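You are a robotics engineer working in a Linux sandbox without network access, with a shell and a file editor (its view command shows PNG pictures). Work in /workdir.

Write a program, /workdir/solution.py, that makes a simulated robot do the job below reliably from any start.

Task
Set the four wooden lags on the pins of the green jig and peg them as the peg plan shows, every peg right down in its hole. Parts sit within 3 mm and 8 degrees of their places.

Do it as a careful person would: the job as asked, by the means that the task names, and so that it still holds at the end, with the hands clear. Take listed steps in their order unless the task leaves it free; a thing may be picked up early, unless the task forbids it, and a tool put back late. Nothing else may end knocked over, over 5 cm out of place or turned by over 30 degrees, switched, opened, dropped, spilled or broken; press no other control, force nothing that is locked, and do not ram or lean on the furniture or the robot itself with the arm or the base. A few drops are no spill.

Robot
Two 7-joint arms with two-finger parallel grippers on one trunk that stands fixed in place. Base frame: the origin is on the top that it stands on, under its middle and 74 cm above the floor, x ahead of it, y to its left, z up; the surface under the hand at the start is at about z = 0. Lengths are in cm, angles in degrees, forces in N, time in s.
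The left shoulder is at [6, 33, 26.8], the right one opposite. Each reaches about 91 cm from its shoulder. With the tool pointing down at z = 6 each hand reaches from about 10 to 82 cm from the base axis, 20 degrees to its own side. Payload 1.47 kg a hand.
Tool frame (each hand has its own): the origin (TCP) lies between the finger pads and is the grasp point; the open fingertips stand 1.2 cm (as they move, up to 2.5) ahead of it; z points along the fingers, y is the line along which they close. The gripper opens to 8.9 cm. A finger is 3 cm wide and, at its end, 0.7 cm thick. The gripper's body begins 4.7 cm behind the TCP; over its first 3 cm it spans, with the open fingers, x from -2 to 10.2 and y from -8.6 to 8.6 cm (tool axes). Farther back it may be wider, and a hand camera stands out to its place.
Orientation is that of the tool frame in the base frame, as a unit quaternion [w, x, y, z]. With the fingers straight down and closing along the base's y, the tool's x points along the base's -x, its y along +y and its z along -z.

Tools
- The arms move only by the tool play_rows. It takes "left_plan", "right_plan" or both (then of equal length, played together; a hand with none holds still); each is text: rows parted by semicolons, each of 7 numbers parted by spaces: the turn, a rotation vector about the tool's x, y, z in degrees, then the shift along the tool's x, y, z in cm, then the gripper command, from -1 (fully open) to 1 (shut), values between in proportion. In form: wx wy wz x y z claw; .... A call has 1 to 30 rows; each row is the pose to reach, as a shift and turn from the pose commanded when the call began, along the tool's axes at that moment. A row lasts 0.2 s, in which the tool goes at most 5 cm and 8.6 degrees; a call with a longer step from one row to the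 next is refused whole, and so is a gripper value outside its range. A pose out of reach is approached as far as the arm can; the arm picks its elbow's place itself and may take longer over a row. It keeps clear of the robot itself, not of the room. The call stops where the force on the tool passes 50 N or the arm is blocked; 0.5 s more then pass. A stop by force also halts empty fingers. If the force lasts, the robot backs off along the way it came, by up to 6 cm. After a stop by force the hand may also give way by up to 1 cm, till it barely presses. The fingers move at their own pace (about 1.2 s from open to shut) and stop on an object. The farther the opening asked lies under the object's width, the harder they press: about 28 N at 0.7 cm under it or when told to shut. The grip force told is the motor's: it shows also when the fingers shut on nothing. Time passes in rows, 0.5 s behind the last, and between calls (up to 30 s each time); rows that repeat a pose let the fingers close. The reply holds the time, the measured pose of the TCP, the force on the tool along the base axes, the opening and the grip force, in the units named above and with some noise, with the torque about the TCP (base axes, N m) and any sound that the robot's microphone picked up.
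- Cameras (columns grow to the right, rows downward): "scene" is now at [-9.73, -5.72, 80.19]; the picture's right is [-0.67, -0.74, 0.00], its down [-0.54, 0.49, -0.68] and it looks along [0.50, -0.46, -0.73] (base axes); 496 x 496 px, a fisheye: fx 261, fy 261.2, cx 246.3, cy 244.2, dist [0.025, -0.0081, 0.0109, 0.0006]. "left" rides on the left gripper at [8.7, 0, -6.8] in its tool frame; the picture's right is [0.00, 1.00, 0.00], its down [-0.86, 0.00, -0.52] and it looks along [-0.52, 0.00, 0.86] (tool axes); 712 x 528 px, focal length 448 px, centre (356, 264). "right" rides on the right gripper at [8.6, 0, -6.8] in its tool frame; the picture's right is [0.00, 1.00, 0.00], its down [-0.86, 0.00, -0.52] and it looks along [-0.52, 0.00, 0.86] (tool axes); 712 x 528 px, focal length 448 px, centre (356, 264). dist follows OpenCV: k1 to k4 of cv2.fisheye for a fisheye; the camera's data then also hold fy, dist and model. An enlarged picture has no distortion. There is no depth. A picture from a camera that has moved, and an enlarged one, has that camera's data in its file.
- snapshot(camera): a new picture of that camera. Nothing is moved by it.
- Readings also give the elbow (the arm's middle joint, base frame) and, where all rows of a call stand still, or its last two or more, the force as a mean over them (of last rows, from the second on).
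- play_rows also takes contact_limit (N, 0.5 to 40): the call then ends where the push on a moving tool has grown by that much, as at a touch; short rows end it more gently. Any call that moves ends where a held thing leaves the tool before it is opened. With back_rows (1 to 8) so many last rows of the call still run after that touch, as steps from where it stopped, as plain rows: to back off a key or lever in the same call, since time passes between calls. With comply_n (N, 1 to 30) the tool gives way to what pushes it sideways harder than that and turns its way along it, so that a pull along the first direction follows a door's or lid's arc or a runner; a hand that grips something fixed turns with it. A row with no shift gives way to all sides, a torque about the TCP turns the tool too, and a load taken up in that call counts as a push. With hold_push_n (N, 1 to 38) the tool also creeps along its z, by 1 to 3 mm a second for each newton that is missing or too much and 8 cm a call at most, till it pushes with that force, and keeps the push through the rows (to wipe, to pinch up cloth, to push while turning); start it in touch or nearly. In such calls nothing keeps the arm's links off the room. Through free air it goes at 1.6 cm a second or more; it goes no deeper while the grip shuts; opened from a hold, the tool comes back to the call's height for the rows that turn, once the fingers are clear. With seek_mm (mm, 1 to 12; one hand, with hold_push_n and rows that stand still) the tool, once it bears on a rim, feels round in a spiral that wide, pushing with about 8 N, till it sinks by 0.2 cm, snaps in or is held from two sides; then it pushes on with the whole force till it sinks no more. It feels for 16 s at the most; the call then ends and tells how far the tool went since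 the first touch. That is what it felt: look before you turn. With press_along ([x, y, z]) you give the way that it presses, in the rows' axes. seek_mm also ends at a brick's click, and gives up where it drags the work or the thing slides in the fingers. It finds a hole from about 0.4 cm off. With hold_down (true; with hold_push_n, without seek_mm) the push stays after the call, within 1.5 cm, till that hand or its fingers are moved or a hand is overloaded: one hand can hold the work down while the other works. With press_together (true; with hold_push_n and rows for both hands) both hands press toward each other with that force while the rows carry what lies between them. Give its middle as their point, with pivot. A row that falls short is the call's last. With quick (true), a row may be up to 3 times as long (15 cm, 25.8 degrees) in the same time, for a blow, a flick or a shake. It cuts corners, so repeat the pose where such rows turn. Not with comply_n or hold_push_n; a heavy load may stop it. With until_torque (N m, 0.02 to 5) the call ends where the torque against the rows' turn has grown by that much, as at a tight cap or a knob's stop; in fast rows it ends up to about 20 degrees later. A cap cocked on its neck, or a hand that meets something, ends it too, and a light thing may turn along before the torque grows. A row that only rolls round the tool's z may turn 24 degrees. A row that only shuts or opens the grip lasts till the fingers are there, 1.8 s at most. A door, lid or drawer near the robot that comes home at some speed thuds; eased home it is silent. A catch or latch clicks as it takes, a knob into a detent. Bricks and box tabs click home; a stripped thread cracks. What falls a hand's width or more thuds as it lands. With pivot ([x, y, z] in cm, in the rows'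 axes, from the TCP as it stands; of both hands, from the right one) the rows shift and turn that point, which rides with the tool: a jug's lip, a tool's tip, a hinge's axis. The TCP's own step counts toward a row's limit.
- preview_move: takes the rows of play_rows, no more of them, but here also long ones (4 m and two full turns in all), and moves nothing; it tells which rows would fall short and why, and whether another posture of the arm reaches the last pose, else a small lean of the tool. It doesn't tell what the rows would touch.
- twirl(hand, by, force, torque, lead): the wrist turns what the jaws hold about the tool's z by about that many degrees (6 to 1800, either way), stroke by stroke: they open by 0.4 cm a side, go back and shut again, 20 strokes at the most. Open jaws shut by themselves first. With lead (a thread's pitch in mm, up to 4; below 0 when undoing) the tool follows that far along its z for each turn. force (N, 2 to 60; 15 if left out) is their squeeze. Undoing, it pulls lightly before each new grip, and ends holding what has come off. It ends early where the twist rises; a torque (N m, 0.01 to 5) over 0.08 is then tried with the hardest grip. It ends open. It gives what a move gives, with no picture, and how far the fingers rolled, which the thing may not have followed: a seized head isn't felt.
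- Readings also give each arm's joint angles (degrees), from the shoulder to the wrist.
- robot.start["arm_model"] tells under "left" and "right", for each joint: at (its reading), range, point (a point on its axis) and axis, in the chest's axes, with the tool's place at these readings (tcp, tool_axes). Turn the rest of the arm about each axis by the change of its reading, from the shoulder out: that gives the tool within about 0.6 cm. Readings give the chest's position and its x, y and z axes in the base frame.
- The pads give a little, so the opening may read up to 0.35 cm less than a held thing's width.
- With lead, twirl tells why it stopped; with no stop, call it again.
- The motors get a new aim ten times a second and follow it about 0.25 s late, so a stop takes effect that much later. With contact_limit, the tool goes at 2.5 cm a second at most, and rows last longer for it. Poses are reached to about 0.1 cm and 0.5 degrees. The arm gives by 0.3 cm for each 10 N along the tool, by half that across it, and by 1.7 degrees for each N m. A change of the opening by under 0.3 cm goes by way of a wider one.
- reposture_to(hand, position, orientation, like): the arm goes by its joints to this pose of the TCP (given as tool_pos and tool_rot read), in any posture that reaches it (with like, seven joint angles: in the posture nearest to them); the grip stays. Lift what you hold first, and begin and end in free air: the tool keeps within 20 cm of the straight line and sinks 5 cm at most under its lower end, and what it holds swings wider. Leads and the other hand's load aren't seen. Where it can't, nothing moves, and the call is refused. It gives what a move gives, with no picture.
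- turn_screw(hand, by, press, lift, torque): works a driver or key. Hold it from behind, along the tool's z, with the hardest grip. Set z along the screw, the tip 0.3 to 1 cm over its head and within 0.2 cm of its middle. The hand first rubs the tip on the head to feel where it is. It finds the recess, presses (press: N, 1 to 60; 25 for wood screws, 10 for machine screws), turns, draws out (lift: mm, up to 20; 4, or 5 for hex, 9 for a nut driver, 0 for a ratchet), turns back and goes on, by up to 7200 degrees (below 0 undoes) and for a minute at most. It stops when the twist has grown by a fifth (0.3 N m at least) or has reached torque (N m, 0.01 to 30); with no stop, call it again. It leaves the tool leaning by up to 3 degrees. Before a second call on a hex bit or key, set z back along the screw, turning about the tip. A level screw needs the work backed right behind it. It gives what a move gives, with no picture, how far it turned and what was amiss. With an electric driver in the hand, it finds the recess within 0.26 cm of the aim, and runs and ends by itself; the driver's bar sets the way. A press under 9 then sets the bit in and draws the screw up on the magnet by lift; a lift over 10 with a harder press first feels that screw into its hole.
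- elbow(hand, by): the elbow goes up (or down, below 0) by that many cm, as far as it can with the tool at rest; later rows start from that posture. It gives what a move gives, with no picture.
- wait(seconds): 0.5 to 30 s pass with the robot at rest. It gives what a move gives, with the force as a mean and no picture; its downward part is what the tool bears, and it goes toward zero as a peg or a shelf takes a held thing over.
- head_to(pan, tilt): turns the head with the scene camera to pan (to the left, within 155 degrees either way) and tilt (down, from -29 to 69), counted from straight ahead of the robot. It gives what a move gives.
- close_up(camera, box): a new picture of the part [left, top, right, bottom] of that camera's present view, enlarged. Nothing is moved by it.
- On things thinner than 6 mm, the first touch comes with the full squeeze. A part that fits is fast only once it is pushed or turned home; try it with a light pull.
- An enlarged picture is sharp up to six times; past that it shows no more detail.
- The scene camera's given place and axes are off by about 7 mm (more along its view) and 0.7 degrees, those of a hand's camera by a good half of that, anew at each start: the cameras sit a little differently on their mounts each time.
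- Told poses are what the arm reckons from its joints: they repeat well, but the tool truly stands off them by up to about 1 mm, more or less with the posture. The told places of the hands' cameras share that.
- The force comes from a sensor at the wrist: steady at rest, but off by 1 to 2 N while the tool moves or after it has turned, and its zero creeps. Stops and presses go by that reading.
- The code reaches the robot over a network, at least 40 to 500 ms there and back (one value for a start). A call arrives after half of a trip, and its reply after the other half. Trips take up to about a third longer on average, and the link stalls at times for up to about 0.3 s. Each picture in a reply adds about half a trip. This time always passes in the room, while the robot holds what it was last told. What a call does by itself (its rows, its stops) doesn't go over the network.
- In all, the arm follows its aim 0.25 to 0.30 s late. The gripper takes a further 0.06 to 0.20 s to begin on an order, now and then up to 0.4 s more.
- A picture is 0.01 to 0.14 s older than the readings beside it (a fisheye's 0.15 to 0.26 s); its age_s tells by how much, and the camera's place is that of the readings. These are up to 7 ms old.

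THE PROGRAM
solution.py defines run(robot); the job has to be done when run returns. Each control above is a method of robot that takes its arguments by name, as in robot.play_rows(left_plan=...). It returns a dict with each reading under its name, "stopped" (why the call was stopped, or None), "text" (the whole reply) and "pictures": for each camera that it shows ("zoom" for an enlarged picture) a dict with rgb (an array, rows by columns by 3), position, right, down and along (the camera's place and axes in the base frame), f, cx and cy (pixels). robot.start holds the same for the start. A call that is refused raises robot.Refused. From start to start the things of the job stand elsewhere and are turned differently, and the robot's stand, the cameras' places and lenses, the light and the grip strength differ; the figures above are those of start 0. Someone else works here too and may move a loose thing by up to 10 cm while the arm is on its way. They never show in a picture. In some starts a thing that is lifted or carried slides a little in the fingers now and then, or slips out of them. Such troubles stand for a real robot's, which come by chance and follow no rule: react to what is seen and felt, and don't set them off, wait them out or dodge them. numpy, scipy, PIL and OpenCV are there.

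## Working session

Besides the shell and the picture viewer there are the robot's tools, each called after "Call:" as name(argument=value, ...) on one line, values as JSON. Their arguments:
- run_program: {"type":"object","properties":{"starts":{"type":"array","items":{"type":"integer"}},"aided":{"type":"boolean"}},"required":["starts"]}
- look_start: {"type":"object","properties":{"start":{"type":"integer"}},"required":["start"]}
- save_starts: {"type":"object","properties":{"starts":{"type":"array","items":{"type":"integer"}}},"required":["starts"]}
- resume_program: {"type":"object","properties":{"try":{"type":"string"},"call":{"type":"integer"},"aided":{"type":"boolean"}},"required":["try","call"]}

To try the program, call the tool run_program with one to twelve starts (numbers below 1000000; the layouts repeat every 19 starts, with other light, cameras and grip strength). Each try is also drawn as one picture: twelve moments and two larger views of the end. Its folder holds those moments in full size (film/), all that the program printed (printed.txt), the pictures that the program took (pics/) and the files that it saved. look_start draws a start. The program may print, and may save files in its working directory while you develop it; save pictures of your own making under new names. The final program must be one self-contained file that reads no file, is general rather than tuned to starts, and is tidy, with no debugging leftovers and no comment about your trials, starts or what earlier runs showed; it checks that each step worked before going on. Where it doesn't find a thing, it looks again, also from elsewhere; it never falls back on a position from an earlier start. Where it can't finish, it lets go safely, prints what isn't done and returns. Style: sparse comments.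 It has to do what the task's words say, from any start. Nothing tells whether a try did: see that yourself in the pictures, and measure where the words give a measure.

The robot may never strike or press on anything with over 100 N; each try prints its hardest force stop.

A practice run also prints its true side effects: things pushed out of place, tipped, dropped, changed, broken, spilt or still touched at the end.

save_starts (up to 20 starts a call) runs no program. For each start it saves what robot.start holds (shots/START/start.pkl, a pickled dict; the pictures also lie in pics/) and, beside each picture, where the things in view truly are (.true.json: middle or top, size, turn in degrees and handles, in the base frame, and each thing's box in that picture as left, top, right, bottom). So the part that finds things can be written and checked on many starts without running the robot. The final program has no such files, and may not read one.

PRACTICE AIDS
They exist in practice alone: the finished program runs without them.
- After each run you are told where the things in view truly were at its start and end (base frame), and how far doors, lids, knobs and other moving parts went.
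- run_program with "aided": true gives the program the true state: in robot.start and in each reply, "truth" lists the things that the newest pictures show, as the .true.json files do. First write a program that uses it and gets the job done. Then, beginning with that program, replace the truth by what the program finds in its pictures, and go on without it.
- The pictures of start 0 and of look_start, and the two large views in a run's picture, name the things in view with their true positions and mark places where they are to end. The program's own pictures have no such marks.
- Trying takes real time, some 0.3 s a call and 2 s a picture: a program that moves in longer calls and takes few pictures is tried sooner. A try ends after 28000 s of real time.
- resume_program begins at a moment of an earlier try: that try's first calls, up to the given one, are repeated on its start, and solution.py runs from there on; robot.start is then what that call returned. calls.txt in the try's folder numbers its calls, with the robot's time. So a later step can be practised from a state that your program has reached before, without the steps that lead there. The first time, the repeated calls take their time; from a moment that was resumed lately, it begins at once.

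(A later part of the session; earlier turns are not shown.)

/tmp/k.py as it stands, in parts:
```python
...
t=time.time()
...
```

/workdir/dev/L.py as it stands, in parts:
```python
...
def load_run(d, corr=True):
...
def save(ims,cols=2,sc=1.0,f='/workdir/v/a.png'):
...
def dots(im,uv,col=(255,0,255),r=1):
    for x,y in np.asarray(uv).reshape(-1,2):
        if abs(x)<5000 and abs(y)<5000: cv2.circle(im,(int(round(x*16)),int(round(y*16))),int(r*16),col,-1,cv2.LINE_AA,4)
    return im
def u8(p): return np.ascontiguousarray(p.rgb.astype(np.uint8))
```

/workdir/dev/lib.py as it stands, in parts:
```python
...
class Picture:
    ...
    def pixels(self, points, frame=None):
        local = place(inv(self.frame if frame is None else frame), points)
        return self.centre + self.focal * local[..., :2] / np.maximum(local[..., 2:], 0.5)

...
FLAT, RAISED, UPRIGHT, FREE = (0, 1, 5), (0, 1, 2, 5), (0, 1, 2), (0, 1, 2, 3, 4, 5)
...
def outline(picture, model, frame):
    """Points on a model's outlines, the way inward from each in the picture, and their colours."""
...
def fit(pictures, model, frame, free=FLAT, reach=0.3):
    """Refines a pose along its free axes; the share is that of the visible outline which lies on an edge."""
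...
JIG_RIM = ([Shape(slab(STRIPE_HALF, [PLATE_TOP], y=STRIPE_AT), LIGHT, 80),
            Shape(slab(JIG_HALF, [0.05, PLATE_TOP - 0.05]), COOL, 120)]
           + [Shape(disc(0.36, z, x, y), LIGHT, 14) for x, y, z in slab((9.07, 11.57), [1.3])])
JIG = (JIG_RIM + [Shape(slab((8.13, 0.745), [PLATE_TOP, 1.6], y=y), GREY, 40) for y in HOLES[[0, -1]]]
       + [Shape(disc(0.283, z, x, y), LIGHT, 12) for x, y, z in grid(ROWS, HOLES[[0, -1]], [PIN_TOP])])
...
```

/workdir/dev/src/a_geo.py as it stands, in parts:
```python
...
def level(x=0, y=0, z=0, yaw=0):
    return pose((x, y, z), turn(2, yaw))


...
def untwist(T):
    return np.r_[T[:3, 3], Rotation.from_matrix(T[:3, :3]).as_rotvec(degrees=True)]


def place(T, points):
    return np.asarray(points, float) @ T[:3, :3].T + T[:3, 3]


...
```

Call:
run_program(starts=[0,1,2,3,4,5], aided=true)

```text
start 0: the program ran to its end; ended at 398 s after 263 calls; force stops 0; side effects: none; picture: runs/010_start0/film.png
truly, at the start (base frame, cm): dobby lag middle [8.2, -15.8, 0.7], turned -84.0 degrees; black peg middle [13.0, -60.5, 2.2], turned -90.0 degrees; black peg middle [13.0, -64.5, 2.2], turned -90.0 degrees; black peg middle [13.0, -68.5, 2.2], turned -90.0 degrees; red peg middle [29.0, -64.5, 2.2], turned -90.0 degrees; dobby lag middle [18.1, -14.0, 0.7], turned -93.0 degrees; black peg middle [17.0, -60.5, 2.2], turned -90.0 degrees; black peg middle [17.0, -64.5, 2.2], turned -90.0 degrees; black peg middle [17.0, -68.5, 2.2], turned -90.0 degrees; dobby lag middle [25.7, -18.2, 0.7], turned -91.0 degrees; black peg middle [21.0, -60.5, 2.2], turned -90.0 degrees; black peg middle [21.0, -64.5, 2.2], turned -90.0 degrees; black peg middle [21.0, -68.5, 2.2], turned -90.0 degrees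; dobby lag middle [33.9, -24.4, 0.7], turned -72.0 degrees; black peg middle [25.0, -60.5, 2.2], turned -90.0 degrees; black peg middle [25.0, -64.5, 2.2], turned -90.0 degrees
truly, at the end (base frame, cm): dobby lag middle [29.2, -43.1, 2.3], turned 90.0 degrees; black peg middle [16.6, -45.4, 3.4], turned -10.0 degrees; black peg middle [25.0, -43.1, 3.4], turned -51.0 degrees; black peg middle [29.2, -47.7, 3.4], turned -70.0 degrees; red peg middle [16.6, -50.0, 3.4], turned -80.0 degrees; dobby lag middle [25.0, -43.1, 2.3], turned 90.0 degrees; black peg middle [20.8, -38.4, 3.4], turned 20.0 degrees; black peg middle [20.8, -47.7, 3.4], turned -40.0 degrees; black peg middle [29.2, -43.1, 3.4], turned -10.0 degrees; dobby lag middle [20.8, -43.1, 2.3], turned 90.0 degrees; black peg middle [16.6, -36.2, 3.4], turned -50.0 degrees; black peg middle [20.8, -40.8, 3.4], turned -70.0 degrees; black peg middle [29.2, -36.2, 3.4], turned 10.0 degrees; dobby lag middle [16.6, -43.1, 2.3], turned -90.0 degrees; black peg middle [16.6, -38.4, 3.4], turned -50.0 degrees; black peg middle [25.0, -40.8, 3.4], turned -70.0 degrees
truly, parts that move: mailer right front ear turns from 90 (shut) to 0 (open) degrees: -0 at the start, -0 to -0 on the way, -0 at the end; mailer right side turns from 90 (shut) to 0 (open) degrees: 0 at the start, 0 to 0 on the way, 0 at the end; mailer inner wall turns from 90 (shut) to 0 (open) degrees: 0 at the start, 0 to 0 on the way, 0 at the end; mailer wall top turns from 90 (shut) to 0 (open) degrees: -0 at the start, -0 to -0 on the way, -0 at the end; mailer front wall turns from 90 (shut) to 0 (open) degrees: -0 at the start, -0 to -0 on the way, -0 at the end

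start 1: the program ran to its end; ended at 409 s after 277 calls; force stops 0; side effects: none; picture: runs/010_start1/film.png
truly, at the start (base frame, cm): dobby lag middle [11.2, -11.0, 0.7], turned -98.0 degrees; black peg middle [13.0, -50.5, 2.2], turned -90.0 degrees; black peg middle [13.0, -54.5, 2.2], turned -90.0 degrees; black peg middle [13.0, -58.5, 2.2], turned -90.0 degrees; red peg middle [29.0, -54.5, 2.2], turned -90.0 degrees; dobby lag middle [18.9, -6.2, 0.7], turned -87.0 degrees; black peg middle [17.0, -50.5, 2.2], turned -90.0 degrees; black peg middle [17.0, -54.5, 2.2], turned -90.0 degrees; black peg middle [17.0, -58.5, 2.2], turned -90.0 degrees; dobby lag middle [24.6, -4.2, 0.7], turned -89.0 degrees; black peg middle [21.0, -50.5, 2.2], turned -90.0 degrees; black peg middle [21.0, -54.5, 2.2], turned -90.0 degrees; black peg middle [21.0, -58.5, 2.2], turned -90.0 degrees; dobby lag middle [30.5, -5.8, 0.7], turned -94.0 degrees; black peg middle [25.0, -50.5, 2.2], turned -90.0 degrees; black peg middle [25.0, -54.5, 2.2], turned -90.0 degrees
truly, at the end (base frame, cm): dobby lag middle [29.3, -33.0, 2.3], turned -90.0 degrees; black peg middle [21.0, -30.8, 3.4], turned -30.0 degrees; black peg middle [25.1, -30.8, 3.4], turned -20.0 degrees; black peg middle [29.4, -26.2, 3.4], turned -10.0 degrees; red peg middle [16.7, -40.0, 3.4], turned -110.0 degrees; dobby lag middle [25.1, -33.1, 2.3], turned -90.0 degrees; black peg middle [16.7, -26.2, 3.4], turned -30.0 degrees; black peg middle [25.1, -33.1, 3.4], turned -50.0 degrees; black peg middle [29.4, -37.7, 3.4], turned 0.0 degrees; dobby lag middle [20.9, -33.1, 2.3], turned -90.0 degrees; black peg middle [16.8, -35.4, 3.4], turned -140.0 degrees; black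 peg middle [21.0, -28.4, 3.4], turned -30.0 degrees; black peg middle [25.1, -35.4, 3.4], turned 0.0 degrees; dobby lag middle [16.7, -33.1, 2.3], turned -90.0 degrees; black peg middle [16.8, -28.4, 3.4], turned -80.0 degrees; black peg middle [21.0, -37.7, 3.4], turned -59.0 degrees
the lag has moved

start 2: the program ran to its end; ended at 225 s after 139 calls; force stops 0; side effects: none; picture: runs/010_start2/film.png
truly, at the start (base frame, cm): dobby lag middle [8.0, -5.2, 0.7], turned -94.0 degrees; black peg middle [13.0, -45.5, 2.2], turned -90.0 degrees; black peg middle [13.0, -49.5, 2.2], turned -90.0 degrees; black peg middle [13.0, -53.5, 2.2], turned -90.0 degrees; red peg middle [29.0, -49.5, 2.2], turned -90.0 degrees; dobby lag middle [18.1, -0.2, 0.7], turned -95.0 degrees; black peg middle [17.0, -45.5, 2.2], turned -90.0 degrees; black peg middle [17.0, -49.5, 2.2], turned -90.0 degrees; black peg middle [17.0, -53.5, 2.2], turned -90.0 degrees; dobby lag middle [23.9, -2.4, 0.7], turned -89.0 degrees; black peg middle [21.0, -45.5, 2.2], turned -90.0 degrees; black peg middle [21.0, -49.5, 2.2], turned -90.0 degrees; black peg middle [21.0, -53.5, 2.2], turned -90.0 degrees; dobby lag middle [29.5, 2.5, 0.7], turned -89.0 degrees; black peg middle [25.0, -45.5, 2.2], turned -90.0 degrees; black peg middle [25.0, -49.5, 2.2], turned -90.0 degrees
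truly, at the end (base frame, cm): dobby lag middle [8.0, -5.2, 0.7], turned -94.0 degrees; dobby lag middle [16.5, -27.9, 6.1], turned -89.0 degrees; dobby lag middle [16.5, -28.1, 4.7], turned -89.0 degrees; dobby lag middle [16.1, -28.1, 3.2], turned -86.0 degrees; peg plan middle [49.1, -23.1, 13.3], turned -95.0 degrees; large gear wheel middle [22.0, -63.5, 2.3], turned -90.0 degrees
truly, parts that move: mailer right front ear turns from 90 (shut) to 0 (open) degrees: -0 at the start, -0 to -0 on the way, -0 at the end
the lag does not go on its pins
the lag does not go on its pins
a move fell short: None
lide(raised(goal, 2.3))
    ~~~~~~~~~^^^^^^^^^^^^^^^^^^^
  File "solution.py", line 402, in glide
    self.arrive(poses[-1])
    ~~~~~~~~~~~^^^^^^^^^^^
  File "solution.py", line 384, in arrive
    raise Setback(f"a move fell short: {self.reading['stopped']}")
<run_path>.Setback: a move fell short: None

During handling of the above exception, another exception occurred:

Traceback (most recent call last):
  File "solution.py", line 1139, in run
    _run(r)
    ~~~~^^^
  File "solution.py", line 1074, in run
    job.arm.rise()
    ~~~~~~~~~~~~^^
  File "solution.py", line 429, in rise
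    self.glide(top, step=1.2)
    ~~~~~~~~~~^^^^^^^^^^^^^^^
  File "solution.py", line 402, in glide
    self.arrive(poses[-1])
    ~~~~~~~~~~~^^^^^^^^^^^
  File "solution.py", line 384, in arrive
    raise Setback(f"a move fell short: {self.reading['stopped']}")
<run_path>.Setback: a move fell short: None

start 3: the program ran to its end; ended at 202 s after 150 calls; force stops 0; side effects: none; picture: runs/010_start3/film.png
truly, at the start (base frame, cm): dobby lag middle [4.1, -16.2, 0.7], turned -94.0 degrees; black peg middle [13.0, -50.5, 2.2], turned -90.0 degrees; black peg middle [13.0, -54.5, 2.2], turned -90.0 degrees; black peg middle [13.0, -58.5, 2.2], turned -90.0 degrees; dobby lag middle [12.6, -11.5, 0.7], turned -109.0 degrees; black peg middle [17.0, -50.5, 2.2], turned -90.0 degrees; black peg middle [17.0, -54.5, 2.2], turned -90.0 degrees; black peg middle [17.0, -58.5, 2.2], turned -90.0 degrees; dobby lag middle [22.5, -6.7, 0.7], turned -85.0 degrees; black peg middle [21.0, -50.5, 2.2], turned -90.0 degrees; black peg middle [21.0, -54.5, 2.2], turned -90.0 degrees; black peg middle [21.0, -58.5, 2.2], turned -90.0 degrees; dobby lag middle [28.6, -4.9, 0.7], turned 88.0 degrees; black peg middle [25.0, -50.5, 2.2], turned -90.0 degrees; black peg middle [25.0, -54.5, 2.2], turned -90.0 degrees; black peg middle [25.0, -58.5, 2.2], turned -90.0 degrees
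truly, at the end (base frame, cm): dobby lag middle [36.1, -33.0, 0.7], turned 85.0 degrees; black peg middle [13.0, -50.5, 2.2], turned -90.0 degrees; black peg middle [13.0, -54.5, 2.2], turned -90.0 degrees; red peg middle [29.0, -54.5, 2.2], turned -90.0 degrees; dobby lag middle [25.1, -33.0, 2.3], turned 90.0 degrees; black peg middle [17.0, -50.5, 2.2], turned -90.0 degrees; black peg middle [17.0, -54.5, 2.2], turned -90.0 degrees; dobby lag middle [20.9, -33.0, 2.3], turned -90.0 degrees; black peg middle [21.0, -50.5, 2.2], turned -90.0 degrees; black peg middle [21.0, -54.5, 2.2], turned -90.0 degrees; dobby lag middle [16.7, -33.0, 2.3], turned 90.0 degrees; black peg middle [25.0, -50.5, 2.2], turned -90.0 degrees; black peg middle [25.0, -54.5, 2.2], turned -90.0 degrees; peg plan middle [49.5, -41.3, 13.3], turned -87.0 degrees; large gear wheel middle [22.0, -68.5, 2.3], turned -90.0 degrees
truly, parts that move: mailer right front ear turns from 90 (shut) to 0 (open) degrees: -0 at the start, -0 to -0 on the way, -0 at the end; mailer inner wall turns from 90 (shut) to 0 (open) degrees: 0 at the start, 0 to 0 on the way, 0 at the end; mailer wall top turns from 90 (shut) to 0 (open) degrees: -0 at the start, -0 to -0 on the way, -0 at the end
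a move was refused: it found no way there; nothing moved
the lag does not go on its pins
no lag can be brought to its row

start 4: the program ran to its end; ended at 276 s after 184 calls; force stops 0; side effects: none; picture: runs/010_start4/film.png
truly, at the start (base frame, cm): dobby lag middle [13.0, -11.3, 0.7], turned -87.0 degrees; black peg middle [13.0, -60.5, 2.2], turned -90.0 degrees; black peg middle [13.0, -64.5, 2.2], turned -90.0 degrees; black peg middle [13.0, -68.5, 2.2], turned -90.0 degrees; red peg middle [29.0, -64.5, 2.2], turned -90.0 degrees; dobby lag middle [18.0, -16.5, 0.7], turned -90.0 degrees; black peg middle [17.0, -60.5, 2.2], turned -90.0 degrees; black peg middle [17.0, -64.5, 2.2], turned -90.0 degrees; black peg middle [17.0, -68.5, 2.2], turned -90.0 degrees; dobby lag middle [24.2, -15.4, 0.7], turned -84.0 degrees; black peg middle [21.0, -60.5, 2.2], turned -90.0 degrees; black peg middle [21.0, -64.5, 2.2], turned -90.0 degrees; black peg middle [21.0, -68.5, 2.2], turned -90.0 degrees; dobby lag middle [35.0, -13.0, 0.7], turned -110.0 degrees; black peg middle [25.0, -60.5, 2.2], turned -90.0 degrees; black peg middle [25.0, -64.5, 2.2], turned -90.0 degrees
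truly, at the end (base frame, cm): dobby lag middle [21.1, -42.9, 4.3], turned 90.0 degrees; black peg middle [13.0, -60.5, 2.2], turned -90.0 degrees; black peg middle [13.0, -64.5, 2.2], turned -90.0 degrees; red peg middle [29.0, -64.5, 2.2], turned -90.0 degrees; dobby lag middle [19.0, -43.0, 2.9], turned 90.0 degrees; black peg middle [17.0, -60.5, 2.2], turned -90.0 degrees; black peg middle [17.0, -64.5, 2.2], turned -90.0 degrees; black peg middle [17.0, -68.5, 2.2], turned -90.0 degrees; dobby lag middle [23.2, -42.9, 2.9], turned 90.0 degrees; black peg middle [21.0, -60.5, 2.2], turned -90.0 degrees; dobby lag middle [16.7, -43.0, 2.3], turned -90.0 degrees; black peg middle [25.0, -60.5, 2.2], turned -90.0 degrees; peg plan middle [46.2, -52.1, 13.3], turned -101.0 degrees; large gear wheel middle [22.0, -78.5, 2.3], turned -90.0 degrees
truly, parts that move: mailer right front ear turns from 90 (shut) to 0 (open) degrees: -0 at the start, -0 to -0 on the way, -0 at the end; mailer right side turns from 90 (shut) to 0 (open) degrees: 0 at the start, 0 to 0 on the way, 0 at the end
the lag does not go on its pins
the lag does not go on its pins
the lag does not go on its pins

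start 5: the program ran to its end; ended at 213 s after 143 calls; force stops 0; side effects: none; picture: runs/010_start5/film.png
truly, at the start (base frame, cm): dobby lag middle [8.1, -14.2, 0.7], turned -83.0 degrees; black peg middle [13.0, -55.5, 2.2], turned -90.0 degrees; black peg middle [13.0, -59.5, 2.2], turned -90.0 degrees; black peg middle [13.0, -63.5, 2.2], turned -90.0 degrees; red peg middle [29.0, -59.5, 2.2], turned -90.0 degrees; dobby lag middle [17.3, -10.3, 0.7], turned -90.0 degrees; black peg middle [17.0, -55.5, 2.2], turned -90.0 degrees; black peg middle [17.0, -59.5, 2.2], turned -90.0 degrees; black peg middle [17.0, -63.5, 2.2], turned -90.0 degrees; dobby lag middle [23.2, -11.2, 0.7], turned -90.0 degrees; black peg middle [21.0, -55.5, 2.2], turned -90.0 degrees; black peg middle [21.0, -59.5, 2.2], turned -90.0 degrees; black peg middle [21.0, -63.5, 2.2], turned -90.0 degrees; dobby lag middle [34.4, -10.2, 0.7], turned -96.0 degrees; black peg middle [25.0, -55.5, 2.2], turned -90.0 degrees; black peg middle [25.0, -59.5, 2.2], turned -90.0 degrees
truly, at the end (base frame, cm): dobby lag middle [8.1, -14.2, 0.7], turned -83.0 degrees; black peg middle [13.0, -55.5, 2.2], turned -90.0 degrees; red peg middle [29.0, -59.5, 2.2], turned -90.0 degrees; dobby lag middle [16.9, -10.1, 0.7], turned -88.0 degrees; black peg middle [17.0, -55.5, 2.2], turned -90.0 degrees; black peg middle [17.0, -59.5, 2.2], turned -90.0 degrees; dobby lag middle [18.0, -38.1, 2.9], turned 90.0 degrees; black peg middle [21.0, -55.5, 2.2], turned -90.0 degrees; black peg middle [21.0, -59.5, 2.2], turned -90.0 degrees; dobby lag middle [15.0, -38.0, 2.9], turned -89.0 degrees; black peg middle [25.0, -55.5, 2.2], turned -90.0 degrees; black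 peg middle [25.0, -59.5, 2.2], turned -90.0 degrees; peg plan middle [46.2, -48.8, 13.3], turned -94.0 degrees
truly, parts that move: mailer right side turns from 90 (shut) to 0 (open) degrees: 0 at the start, 0 to 0 on the way, 0 at the end
the lag does not go on its pins
the lag does not go on its pins
a move was refused: it found no way there; nothing moved
```

```bash
cd /workdir; grep -H "SETBACK\|END\|Error" runs/010_start*/notes.txt | cut -c1-220; grep -v LAG runs/010_start0/notes.txt | cut -c1-150 | sed -n 24,60p
```

```text
runs/010_start0/notes.txt:[398s c263 p60] END cpu 11.98
runs/010_start1/notes.txt:[79s c46 p14] SETBACK the lag has moved 
runs/010_start1/notes.txt:[408s c277 p66] END cpu 12.69
runs/010_start2/notes.txt:[82s c44 p14] SETBACK the lag does not go on its pins 
runs/010_start2/notes.txt:[161s c100 p32] SETBACK the lag does not go on its pins 
runs/010_start2/notes.txt:[222s c137 p45] SETBACK a move fell short: None 
runs/010_start2/notes.txt:[225s c139 p45] END cpu 8.20
runs/010_start3/notes.txt:[114s c77 p20] SETBACK a move was refused: it found no way there; nothing moved 
runs/010_start3/notes.txt:[190s c138 p36] SETBACK the lag does not go on its pins 
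runs/010_start3/notes.txt:[198s c146 p38] SETBACK no lag can be brought to its row 
runs/010_start3/notes.txt:[201s c150 p39] END cpu 9.02
runs/010_start4/notes.txt:[112s c64 p18] SETBACK the lag does not go on its pins 
runs/010_start4/notes.txt:[190s c121 p36] SETBACK the lag does not go on its pins 
runs/010_start4/notes.txt:[269s c179 p54] SETBACK the lag does not go on its pins 
runs/010_start4/notes.txt:[275s c184 p55] END cpu 13.94
runs/010_start5/notes.txt:[74s c45 p14] SETBACK the lag does not go on its pins 
runs/010_start5/notes.txt:[151s c103 p32] SETBACK the lag does not go on its pins 
runs/010_start5/notes.txt:[206s c139 p44] SETBACK a move was refused: it found no way there; nothing moved 
runs/010_start5/notes.txt:[213s c143 p45] END cpu 11.13
[152s c78 p20] rack [ 20.93 -64.59] bbbbbbbbbbbbr
[152s c78 p20] PEG (0, 0) [ 20.94 -60.59] 70.00 109.74 35.00 [ -34.44  -38.18  -13.8   170.52    6.91   78.53 -156.  ]
[156s c81 p21] hover 0.90 [0.18 0.09]
[161s c84 p21] gripped 1.27 28.00 [-0.1, 0.0, 0.1]
[165s c87 p22] held 0.77 [-0.07  0.03] lag 0.81 [ 0.01 -0.03  0.01]
[168s c89 p22] down -0.02 True [0.4, 0.4, 0.8]
[171s c92 p23] check 0.60 [-0.01 -0.09]
[171s c92 p23] PEG (0, 1) [ 24.94 -60.6 ] 50.00 89.75 35.00 [ -56.14  -38.45   -6.09  171.16   13.36   78.33 -156.  ]
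[175s c95 p24] hover 0.93 [0.1  0.06]
[181s c98 p24] gripped 1.27 27.80 [-0.1, 0.0, 0.1]
[184s c101 p25] held 1.00 [0.01 0.03] lag 0.81 [0.   0.03 0.02]
[188s c103 p25] down -0.04 True [-0.2, 0.4, 0.7]
[190s c106 p26] check 0.57 [-0.1  -0.05]
[190s c106 p26] PEG (1, 1) [ 16.94 -60.58] -10.00 99.76 35.00 [ -48.76  -27.78    1.06  164.65   19.03   74.63 -158.  ]
[194s c109 p27] hover 1.00 [0.02 0.04]
[199s c112 p27] gripped 1.27 27.70 [0.2, -0.1, 0.2]
[202s c115 p28] held 1.00 [0.05 0.03] lag 0.83 [0.04 0.01 0.14]
[206s c117 p28] down 0.01 True [0.4, 0.0, 0.8]
[208s c120 p29] check 0.70 [-0.14 -0.05]
[208s c120 p29] PEG (0, 4) [ 12.99 -60.57] -10.00 69.77 35.00 [ -73.99  -27.     -2.96  164.21   18.1    73.6  -156.  ]
[212s c123 p30] hover 1.00 [ 0.01 -0.01]
[217s c126 p30] gripped 1.27 27.70 [-0.2, 0.6, 0.2]
[220s c129 p31] held 0.85 [0.   0.03] lag 0.85 [ 0.03  0.03 -0.05]
[224s c131 p31] down 0.03 True [-0.3, -0.3, 1.4]
[227s c134 p32] check 0.72 [-0.03 -0.03]
[227s c134 p32] PEG (1, 2) [ 20.93 -64.59] 70.00 89.90 35.00 [ -54.74  -26.49   -0.55  163.87   19.78   73.43 -156.  ]
[230s c137 p33] hover 0.93 [0.13 0.05]
[236s c140 p33] gripped 1.27 27.70 [-0.1, 0.0, 0.2]
[239s c143 p34] held 0.92 [-0.03  0.03] lag 0.85 [-0.03  0.03 -0.11]
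[243s c145 p34] down -0.02 True [0.3, 0.2, 0.9]
[246s c148 p35] check 0.70 [ 0.01 -0.07]
[246s c148 p35] PEG (0, 6) [ 28.88 -64.61] 40.00 49.72 35.00 [ -84.45  -23.15   -1.32  161.82   24.94   69.62 -150.  ]
[248s c151 p36] hover 0.82 [0.15 0.03]
[254s c154 p36] gripped 1.27 27.90 [0.1, 0.1, 0.4]
[257s c157 p37] held 0.56 [-0.04  0.03] lag 0.99 [ 0.02 -0.02  0.21]
[261s c159 p37] down 0.01 True [0.4, 0.3, 0.9]
[263s c162 p38] check 0.78 [0.04 0.  ]
```

```bash
cd /workdir && for s in 2 5; do sed -n 3,17p runs/010_start$s/notes.txt | cut -c1-200; echo; done; sed -n 3,22p runs/010_start4/notes.txt | cut -c1-200; echo;  sed -n 21,36p runs/010_start3/notes.txt | cut -c1-200
```

```text
[36s c15 p7] calibrated 0.76 [ 22.99 -28.15] 0.42 [-0.11  0.16  0.38  0.02  0.5  -0.74]
[36s c15 p7] LAG 0 [29.32  2.44] -88.78 hold [-2.61  0.    1.71] 35.00 [ 68.54  31.38  -3.04  99.78 -12.99  81.25 160.  ] [ 60.09 -31.66   2.67 170.09 -15.09  73.62 160.  ]
[42s c18 p8] hover 1.00 [ 0.11  0.19  0.    0.   -0.   -0.01]
[50s c21 p8] gripped 2.60 28.10 [-0.2, -0.4, 1.0]
[54s c24 p9] held 0.92 [-0.14  0.16 -0.07  0.1   0.23 -0.05] jig 0.91 [-0.06  0.08  0.    0.    0.    0.23]
[58s c26 p9] down 1.74 True [-0.1, -0.1, 0.2] [-0.06, 0.01, -0.03]
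[59s c28 p10] held 0.90 [ 0.    0.    0.   -0.12  0.19  0.13] jig 0.57 [-0.04  0.05  0.    0.    0.    0.19]
[64s c30 p10] down 1.09 True [-0.1, 0.6, 0.2] [-0.1, -0.01, 0.02]
[65s c32 p11] held 0.93 [ 0.06  0.03 -0.4   0.23 10.94  0.86] jig 0.51 [-0.06  0.03  0.    0.    0.    0.18]
[69s c34 p11] down 1.17 True [0.1, 2.0, 0.2] [0.02, 0.02, -0.02]
[70s c36 p12] held 0.46 [ 0.11  0.01 -0.44 11.05  2.66 -0.57] jig 0.88 [-0.07  0.02  0.    0.    0.    0.26]
[75s c38 p12] down 1.00 True [0.6, 1.0, 0.2] [-0.05, -0.23, 0.15]
[76s c40 p13] held 0.43 [ 0.05  0.02 -0.3   0.33  4.71  1.12] jig 0.78 [-0.07  0.01  0.    0.    0.    0.2 ]
[80s c42 p13] down 1.05 True [3.2, 1.6, 0.3] [0.03, -0.25, 0.46]
[82s c44 p14] SETBACK the lag does not go on its pins 

[33s c15 p7] calibrated 0.81 [ 22.87 -37.96] -0.09 [-0.57  0.01  0.34 -0.01  0.37 -0.14]
[33s c15 p7] LAG 0 [ 34.29 -10.16] 83.54 hold [-2.96  0.    1.66] 42.00 [   8.58  -10.84   12.19  162.37   83.42   39.   -136.  ] [ -48.77  -22.13  -17.98  165.27   11.38   74.47 -160.  ]
[42s c18 p8] hover 1.00 [ 0.11 -0.01  0.    0.    0.    0.06]
[49s c21 p8] gripped 2.60 27.50 [-0.2, 0.1, 0.4]
[54s c25 p9] held 0.95 [-0.07 -0.07  0.02 -1.    0.28 -0.46] jig 0.81 [-0.02  0.13  0.    0.    0.    0.01]
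[57s c27 p9] down 1.82 True [-0.2, -0.4, 0.8] [0.11, 0.01, 0.02]
[58s c29 p10] held 0.96 [-0.    0.   -0.01 -0.53  0.17  0.06] jig 0.83 [-0.01  0.11  0.    0.    0.    0.12]
[61s c31 p10] down 1.80 True [0.3, -0.2, 0.1] [0.01, -0.03, -0.06]
[62s c33 p11] held 0.96 [-0.    0.   -0.    0.08  0.1   0.04] jig 0.83 [-0.03  0.12  0.    0.    0.    0.07]
[65s c35 p11] down 1.80 True [0.2, 0.3, 1.9] [-0.14, -0.01, 0.01]
[66s c37 p12] held 0.94 [ 0.    0.   -0.    0.09  0.18  0.04] jig 0.82 [-0.05  0.12  0.    0.    0.    0.12]
[69s c39 p12] down 1.82 True [0.2, -0.3, -0.1] [0.05, 0.01, 0.01]
[70s c41 p13] held 0.95 [ 0.    0.   -0.   -0.2   0.06  0.04] jig 0.80 [-0.03  0.14  0.    0.    0.    0.12]
[73s c43 p13] down 1.82 True [-0.1, -0.1, 0.2] [0.08, 0.01, 0.03]
[74s c45 p14] SETBACK the lag does not go on its pins 

[33s c15 p7] calibrated 0.75 [ 23.1  -42.97] 0.06 [ 0.22 -0.03 -0.16  0.3   0.18  0.07]
[33s c15 p7] LAG 0 [ 35.01 -13.  ] 69.98 hold [-0.1  0.   1.7] 25.00 [ 55.12 -13.91 -21.29 164.47  49.94  12.5  -84.  ] [ -61.1   -37.96    0.45  171.72   13.05   68.92 -158.  ]
[42s c18 p8] hover 0.97 [-0.02 -0.04  0.    0.    0.    0.04]
[48s c21 p8] gripped 2.60 28.00 [0.1, 0.0, 0.6]
[54s c25 p9] held 0.93 [-0.17  0.02 -0.16  0.25 -0.23 -0.1 ] jig 0.85 [-0.03  0.01  0.    0.    0.    0.06]
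[57s c27 p9] down 1.44 True [-0.8, -0.4, -0.7] [0.01, 0.01, 0.0]
[58s c29 p10] held 0.97 [-0.    0.    0.   -0.2  -0.05  0.04] jig 0.81 [-0.07 -0.    0.    0.    0.    0.03]
[63s c31 p10] down -0.15 False [-2.2, -1.7, 2.5] [-0.03, 0.05, 0.0]
[66s c34 p11] seated 0.97 [-0.04  0.07 -0.07 -0.33  0.21 -0.04]
[66s c34 p11] LAG 1 [ 24.24 -15.36] -84.39 hold [-0.1  0.   1.7] 25.00 [ 57.76 -10.79  -1.55 154.92 -18.93  57.18 154.  ] [ -51.81  -31.15    0.2   168.01   17.02   64.26 -152.  ]
[75s c37 p12] hover 1.00 [ 0.06  0.06  0.    0.   -0.    0.03]
[81s c40 p12] gripped 2.60 28.00 [-0.2, -0.5, 0.4]
[91s c44 p13] held 0.96 [-0.15  0.02 -0.15  0.61 -0.12  0.2 ] jig 0.80 [-0.03 -0.02  0.    0.    0.    0.03]
[94s c46 p13] down 1.44 True [-1.2, -1.0, -0.9] [0.0, 0.02, 0.07]
[95s c48 p14] held 0.96 [ 0.   -0.   -0.    0.2  -0.01 -0.  ] jig 0.78 [-0.04 -0.02  0.    0.    0.    0.03]
[99s c50 p14] down 1.51 True [0.3, 0.4, -0.7] [-0.04, 0.04, 0.01]
[100s c52 p15] held 0.96 [-0.    0.   -0.   -0.12 -0.02 -0.03] jig 0.80 [-0.04 -0.    0.    0.    0.    0.  ]
[103s c54 p15] down 1.44 True [-0.7, -0.7, -0.8] [-0.02, 0.03, 0.02]
[104s c56 p16] held 0.95 [ 0.    0.   -0.   -0.19  0.02 -0.02] jig 0.79 [-0.02 -0.02  0.    0.    0.    0.03]
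[107s c58 p16] down 1.50 True [-0.3, 0.1, -0.4] [-0.01, -0.04, -0.02]

[82s c55 p16] held 0.99 [ 0.    0.    0.01 -0.07  0.47  0.02] jig 0.94 [-0.01 -0.1   0.    0.    0.   -0.02]
[85s c57 p16] down 1.70 True [0.1, 0.3, -0.1] [-0.06, -0.03, 0.03]
[86s c59 p17] held 0.98 [ 0.    0.    0.01 -0.13  0.27  0.  ] jig 0.92 [-0.02 -0.1   0.    0.    0.   -0.04]
[88s c61 p17] down 1.71 True [0.1, 0.1, 0.3] [-0.1, 0.0, -0.01]
[89s c63 p18] held 0.98 [ 0.01  0.    0.01  0.18  0.57 -0.02] jig 0.96 [-0.03 -0.08  0.    0.    0.   -0.03]
[93s c65 p18] down -0.10 True [-1.6, 3.2, 0.1] [0.05, 0.04, -0.01]
[96s c68 p19] seated 0.97 [ 0.08  0.03 -0.03  0.09  0.09 -0.01]
[96s c68 p19] LAG 2 [ 12.68 -11.53] -108.73 hold [-0.96  0.    1.66] 42.00 [   3.7    17.87   68.7   138.66  -12.44   78.13 -166.  ] [ 35.24 -22.4    3.85 167.1  -32.87  67.91 150.  ]
[106s c72 p20] hover 1.00 [ 0.09 -0.01  0.   -0.    0.   -0.  ]
[112s c75 p20] gripped 2.59 28.30 [0.0, 0.0, 0.0]
[114s c77 p20] REFUSED reposture_to it found no way there; nothing moved
[114s c77 p20] SETBACK a move was refused: it found no way there; nothing moved 
[128s c90 p25] LAG 2 [ 12.93 -11.58] -110.16 hold [-0.96  0.    1.66] 42.00 [   3.21   17.55   68.21  138.66  -11.87   77.98 -166.  ] [ -41.74  -22.02    2.88  166.63   34.72   69.3  -152.  ]
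[132s c93 p26] hover 1.00 [ 0.1  -0.05  0.   -0.   -0.    0.02]
[138s c96 p26] gripped 2.59 27.80 [-0.4, -0.4, 1.0]
[144s c100 p27] held 0.97 [-0.18  0.06 -0.11  0.14  0.33  0.02] jig 0.83 [ 0.03  0.1   0.    0.    0.   -0.04]
```

```bash
cd /workdir && python3 - <<'E'
import sys,time; sys.path.insert(0,'dev')
from L import *
for s in (2,5,4,3):
    R=load_run(f'010_start{s}'); print('start',s)
    import re
    for l in open(f'runs/010_start{s}/notes.txt').readlines()[:26]:
        m=re.match(r'\[\d+s c(\d+) p\d+\] down (\S+)',l)
        if m:
            n=int(m[1]); out=''
            for e in R.log[n-2:n]:
                o=e['out']; t=[t for t in o['truth'] if 'lag' in t['name']]; t=max(t,key=lambda t:t['centre'][2])
                out+=f" | {t['centre']} {t['yaw']} {t['tilt']} {t['foot_top_z']} tcp {o['right_tool_pos']}"
            print(n,m[2],out)
E
```

```text
start 2
26 1.74  | [16.5, -28.2, 4.6] -90.0 0 [3.9, 5.3] tcp [16.44, -25.74, 7.0] | [16.5, -28.1, 4.1] -90.0 0 [3.4, 4.8] tcp [16.46, -25.64, 6.51]
30 1.09  | [16.5, -28.1, 4.7] -90.0 0 [3.9, 5.5] tcp [16.45, -25.64, 7.12] | [16.6, -28.0, 3.3] -89.0 5 [1.7, 4.9] tcp [16.52, -25.61, 5.85]
34 1.17  | [16.6, -28.1, 4.2] -89.0 9 [1.9, 6.6] tcp [16.53, -25.28, 6.87] | [16.6, -28.0, 3.3] -89.0 5 [1.7, 4.9] tcp [16.53, -25.12, 5.81]
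38 1.00  | [16.6, -28.2, 4.5] -89.0 13 [1.7, 7.3] tcp [16.89, -25.22, 7.19] | [16.5, -28.0, 3.5] -89.0 9 [1.9, 5.2] tcp [16.86, -24.98, 5.93]
42 1.05  | [16.6, -28.2, 4.5] -89.0 12 [2.0, 7.1] tcp [16.91, -24.98, 7.18] | [16.6, -28.1, 3.6] -89.0 10 [2.1, 5.2] tcp [16.96, -24.74, 6.0]
82 2.55  | [16.5, -28.1, 4.8] -90.0 4 [3.3, 6.3] tcp [16.46, -25.68, 7.34] | [16.4, -28.1, 4.8] -90.0 4 [3.3, 6.3] tcp [16.44, -25.71, 7.31]
86 2.53  | [16.5, -28.1, 4.8] -90.0 4 [3.3, 6.3] tcp [16.43, -25.52, 7.2] | [16.5, -28.1, 4.8] -90.0 4 [3.3, 6.3] tcp [16.44, -25.5, 7.17]
90 2.52  | [16.5, -28.1, 4.8] -90.0 4 [3.3, 6.3] tcp [16.43, -25.33, 7.04] | [16.5, -28.1, 4.9] -90.0 5 [3.3, 6.5] tcp [16.43, -25.3, 7.0]
start 5
27 1.82  | [16.4, -37.8, 4.6] -90.0 1 [3.8, 5.3] tcp [16.43, -40.65, 6.89] | [16.5, -37.9, 4.1] -90.0 1 [3.4, 4.8] tcp [16.52, -40.73, 6.45]
31 1.80  | [16.5, -38.0, 4.6] -90.0 1 [3.9, 5.4] tcp [16.61, -40.79, 6.94] | [16.5, -38.0, 4.1] -90.0 1 [3.3, 4.8] tcp [16.57, -40.79, 6.43]
35 1.80  | [16.5, -37.9, 4.6] -90.0 1 [3.9, 5.4] tcp [16.55, -40.78, 6.96] | [16.5, -37.9, 4.1] -90.0 1 [3.4, 4.8] tcp [16.54, -40.76, 6.43]
39 1.82  | [16.4, -37.9, 4.6] -90.0 1 [3.8, 5.4] tcp [16.49, -40.77, 6.92] | [16.4, -37.9, 4.1] -90.0 1 [3.4, 4.8] tcp [16.47, -40.78, 6.44]
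43 1.82  | [16.4, -37.9, 4.6] -90.0 1 [3.9, 5.3] tcp [16.47, -40.79, 6.93] | [16.4, -37.9, 4.1] -90.0 1 [3.4, 4.8] tcp [16.49, -40.76, 6.44]
85 2.54  | [16.5, -38.0, 4.9] 90.0 2 [4.1, 5.6] tcp [16.57, -40.61, 7.28] | [16.6, -38.1, 4.9] 90.0 2 [4.1, 5.6] tcp [16.59, -40.65, 7.28]
89 2.53  | [16.6, -38.0, 4.9] 90.0 2 [4.1, 5.6] tcp [16.61, -40.63, 7.25] | [16.6, -38.1, 4.9] 90.0 2 [4.1, 5.6] tcp [16.61, -40.65, 7.24]
93 2.56  | [16.6, -38.1, 4.9] 90.0 2 [4.1, 5.6] tcp [16.59, -40.69, 7.24] | [16.6, -38.1, 4.9] 90.0 2 [4.1, 5.6] tcp [16.63, -40.69, 7.26]
start 4
27 1.44  | [16.7, -42.8, 4.8] -90.0 0 [4.0, 5.5] tcp [16.74, -42.89, 7.15] | [16.7, -42.9, 3.9] -90.0 0 [3.2, 4.6] tcp [16.74, -42.96, 6.3]
31 -0.15  | [16.8, -42.9, 4.8] -90.0 0 [4.1, 5.6] tcp [16.75, -42.92, 7.25] | [16.7, -42.9, 2.3] -90.0 0 [1.6, 3.0] tcp [16.73, -42.97, 4.71]
46 1.44  | [20.9, -42.9, 4.8] 90.0 0 [4.1, 5.5] tcp [20.92, -42.89, 7.18] | [20.9, -42.9, 3.9] 90.0 0 [3.2, 4.6] tcp [20.91, -42.99, 6.29]
50 1.51  | [20.9, -42.9, 4.8] 90.0 1 [4.0, 5.5] tcp [20.88, -42.91, 7.15] | [20.9, -42.9, 4.0] 90.0 1 [3.2, 4.7] tcp [20.89, -42.97, 6.36]
54 1.44  | [21.0, -42.9, 4.7] 90.0 1 [4.0, 5.4] tcp [20.94, -42.93, 7.13] | [20.9, -42.9, 3.9] 90.0 1 [3.2, 4.6] tcp [20.89, -43.01, 6.29]
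58 1.50  | [21.0, -42.9, 4.8] 90.0 1 [4.1, 5.5] tcp [20.9, -42.93, 7.22] | [20.9, -42.9, 4.0] 90.0 0 [3.2, 4.7] tcp [20.9, -42.99, 6.35]
62 1.44  | [20.9, -42.9, 4.8] 90.0 0 [4.1, 5.5] tcp [20.93, -42.93, 7.17] | [20.9, -42.9, 3.9] 90.0 0 [3.2, 4.6] tcp [20.9, -43.01, 6.29]
start 3
27 1.68  | [16.6, -33.2, 4.7] 90.0 1 [3.9, 5.5] tcp [16.65, -25.92, 7.04] | [16.7, -33.2, 4.1] 90.0 1 [3.4, 4.8] tcp [16.73, -25.85, 6.44]
31 1.72  | [16.7, -33.2, 4.8] 90.0 1 [4.0, 5.6] tcp [16.67, -25.85, 7.11] | [16.7, -33.2, 4.1] 90.0 1 [3.4, 4.8] tcp [16.68, -25.88, 6.48]
35 1.70  | [16.6, -33.3, 4.7] 90.0 1 [3.9, 5.5] tcp [16.6, -25.9, 7.01] | [16.6, -33.2, 4.1] 90.0 1 [3.4, 4.8] tcp [16.63, -25.85, 6.44]
39 -0.07  | [16.6, -33.1, 4.7] 90.0 1 [3.9, 5.4] tcp [16.64, -25.71, 7.02] | [16.7, -33.0, 2.3] 90.0 0 [1.6, 3.0] tcp [16.65, -25.67, 4.66]
53 1.69  | [20.9, -33.2, 4.7] -90.0 1 [4.0, 5.5] tcp [20.92, -32.44, 7.07] | [20.9, -33.2, 4.1] -90.0 1 [3.4, 4.8] tcp [20.96, -32.46, 6.45]
57 1.70  | [20.9, -33.2, 4.7] -90.0 0 [4.0, 5.5] tcp [20.95, -32.43, 7.02] | [21.0, -33.2, 4.1] -90.0 0 [3.4, 4.8] tcp [20.99, -32.42, 6.44]
61 1.71  | [20.9, -33.2, 4.7] -90.0 0 [4.0, 5.4] tcp [20.95, -32.44, 7.01] | [21.0, -33.2, 4.1] -90.0 0 [3.4, 4.8] tcp [20.94, -32.44, 6.44]
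65 -0.10  | [20.9, -33.2, 4.7] -90.0 1 [4.0, 5.4] tcp [20.91, -32.35, 7.0] | [20.9, -33.1, 2.3] -90.0 1 [1.6, 3.0] tcp [20.94, -32.25, 4.62]
```

```bash
cd /workdir && python3 - <<'E'
import sys,time; sys.path.insert(0,'dev')
from L import *
ims=[]
for s,k,J in ((5,10,level(22.87,-37.96,0,-.09)),(2,10,level(22.99,-28.15,0,.42)),(3,10,None),(3,16,None)):
    R=load_run(f'010_start{s}'); p=R.P[k]
    if J is None:
        l=[l for l in open(f'runs/010_start{s}/notes.txt') if 'calibrated' in l][0]; print(l); J=level(23,-33)
    f=fit([p],JIG_RIM,J); im=u8(p); dots(im,p.pixels(place(f.frame,outline(p,JIG,f.frame)[0])),r=.6); ims.append(im)
    print(s,untwist(f.frame),untwist(fit([p],JIG,J,FREE).frame))
    for k in (2,5,6,7): print('   ',k,untwist(fit([R.P[k]],JIG,J,FREE).frame))
save(ims,2,1.2)
E
```

```text
5 [ 22.861 -37.85    0.      0.      0.      0.025] [ 22.822 -37.884  -0.051   0.494  -0.477  -0.267]
    2 [ 22.896 -37.951   0.      0.175   0.32   -0.13 ]
    5 [ 22.788 -37.921  -0.004   0.058   0.057  -0.054]
    6 [ 22.895 -37.949  -0.004  -0.092   0.016  -0.097]
    7 [ 22.853 -37.99    0.007   0.096  -0.065  -0.07 ]
2 [ 22.947 -28.099   0.      0.      0.      0.611] [ 22.97  -28.096   0.025   0.313   0.441   0.465]
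    2 [ 23.026 -28.177   0.115  -0.099   0.202   0.472]
    5 [ 22.818 -28.172   0.016  -0.045   0.2     0.473]
    6 [ 22.975 -28.126  -0.     -0.176  -0.217   0.422]
    7 [ 22.996 -28.147   0.002   0.019   0.2     0.441]
[31s c16 p7] calibrated 0.84 [ 23.08 -33.06] 0.08 [ 0.19 -0.3  -0.26 -0.28 -0.21 -0.33]

3 [ 22.999 -33.158   0.      0.      0.      0.191] [ 22.988 -33.142  -0.086   0.855   0.183  -0.063]
    2 [ 23.1   -33.052   0.062   0.009   0.2     0.061]
    5 [ 23.    -33.062  -0.003   0.141   0.117   0.021]
    6 [ 23.096 -33.049   0.017  -0.173  -0.081   0.085]
    7 [ 23.073 -33.09   -0.022   0.125   0.029   0.074]
[31s c16 p7] calibrated 0.84 [ 23.08 -33.06] 0.08 [ 0.19 -0.3  -0.26 -0.28 -0.21 -0.33]

3 [ 23.064 -33.163   0.      0.      0.      0.059] [ 23.05  -33.161   0.019   0.14   -0.076   0.114]
    2 [ 23.1   -33.052   0.062   0.009   0.2     0.061]
    5 [ 23.    -33.062  -0.003   0.141   0.117   0.021]
    6 [ 23.096 -33.049   0.017  -0.173  -0.081   0.085]
    7 [ 23.073 -33.09   -0.022   0.125   0.029   0.074]
```

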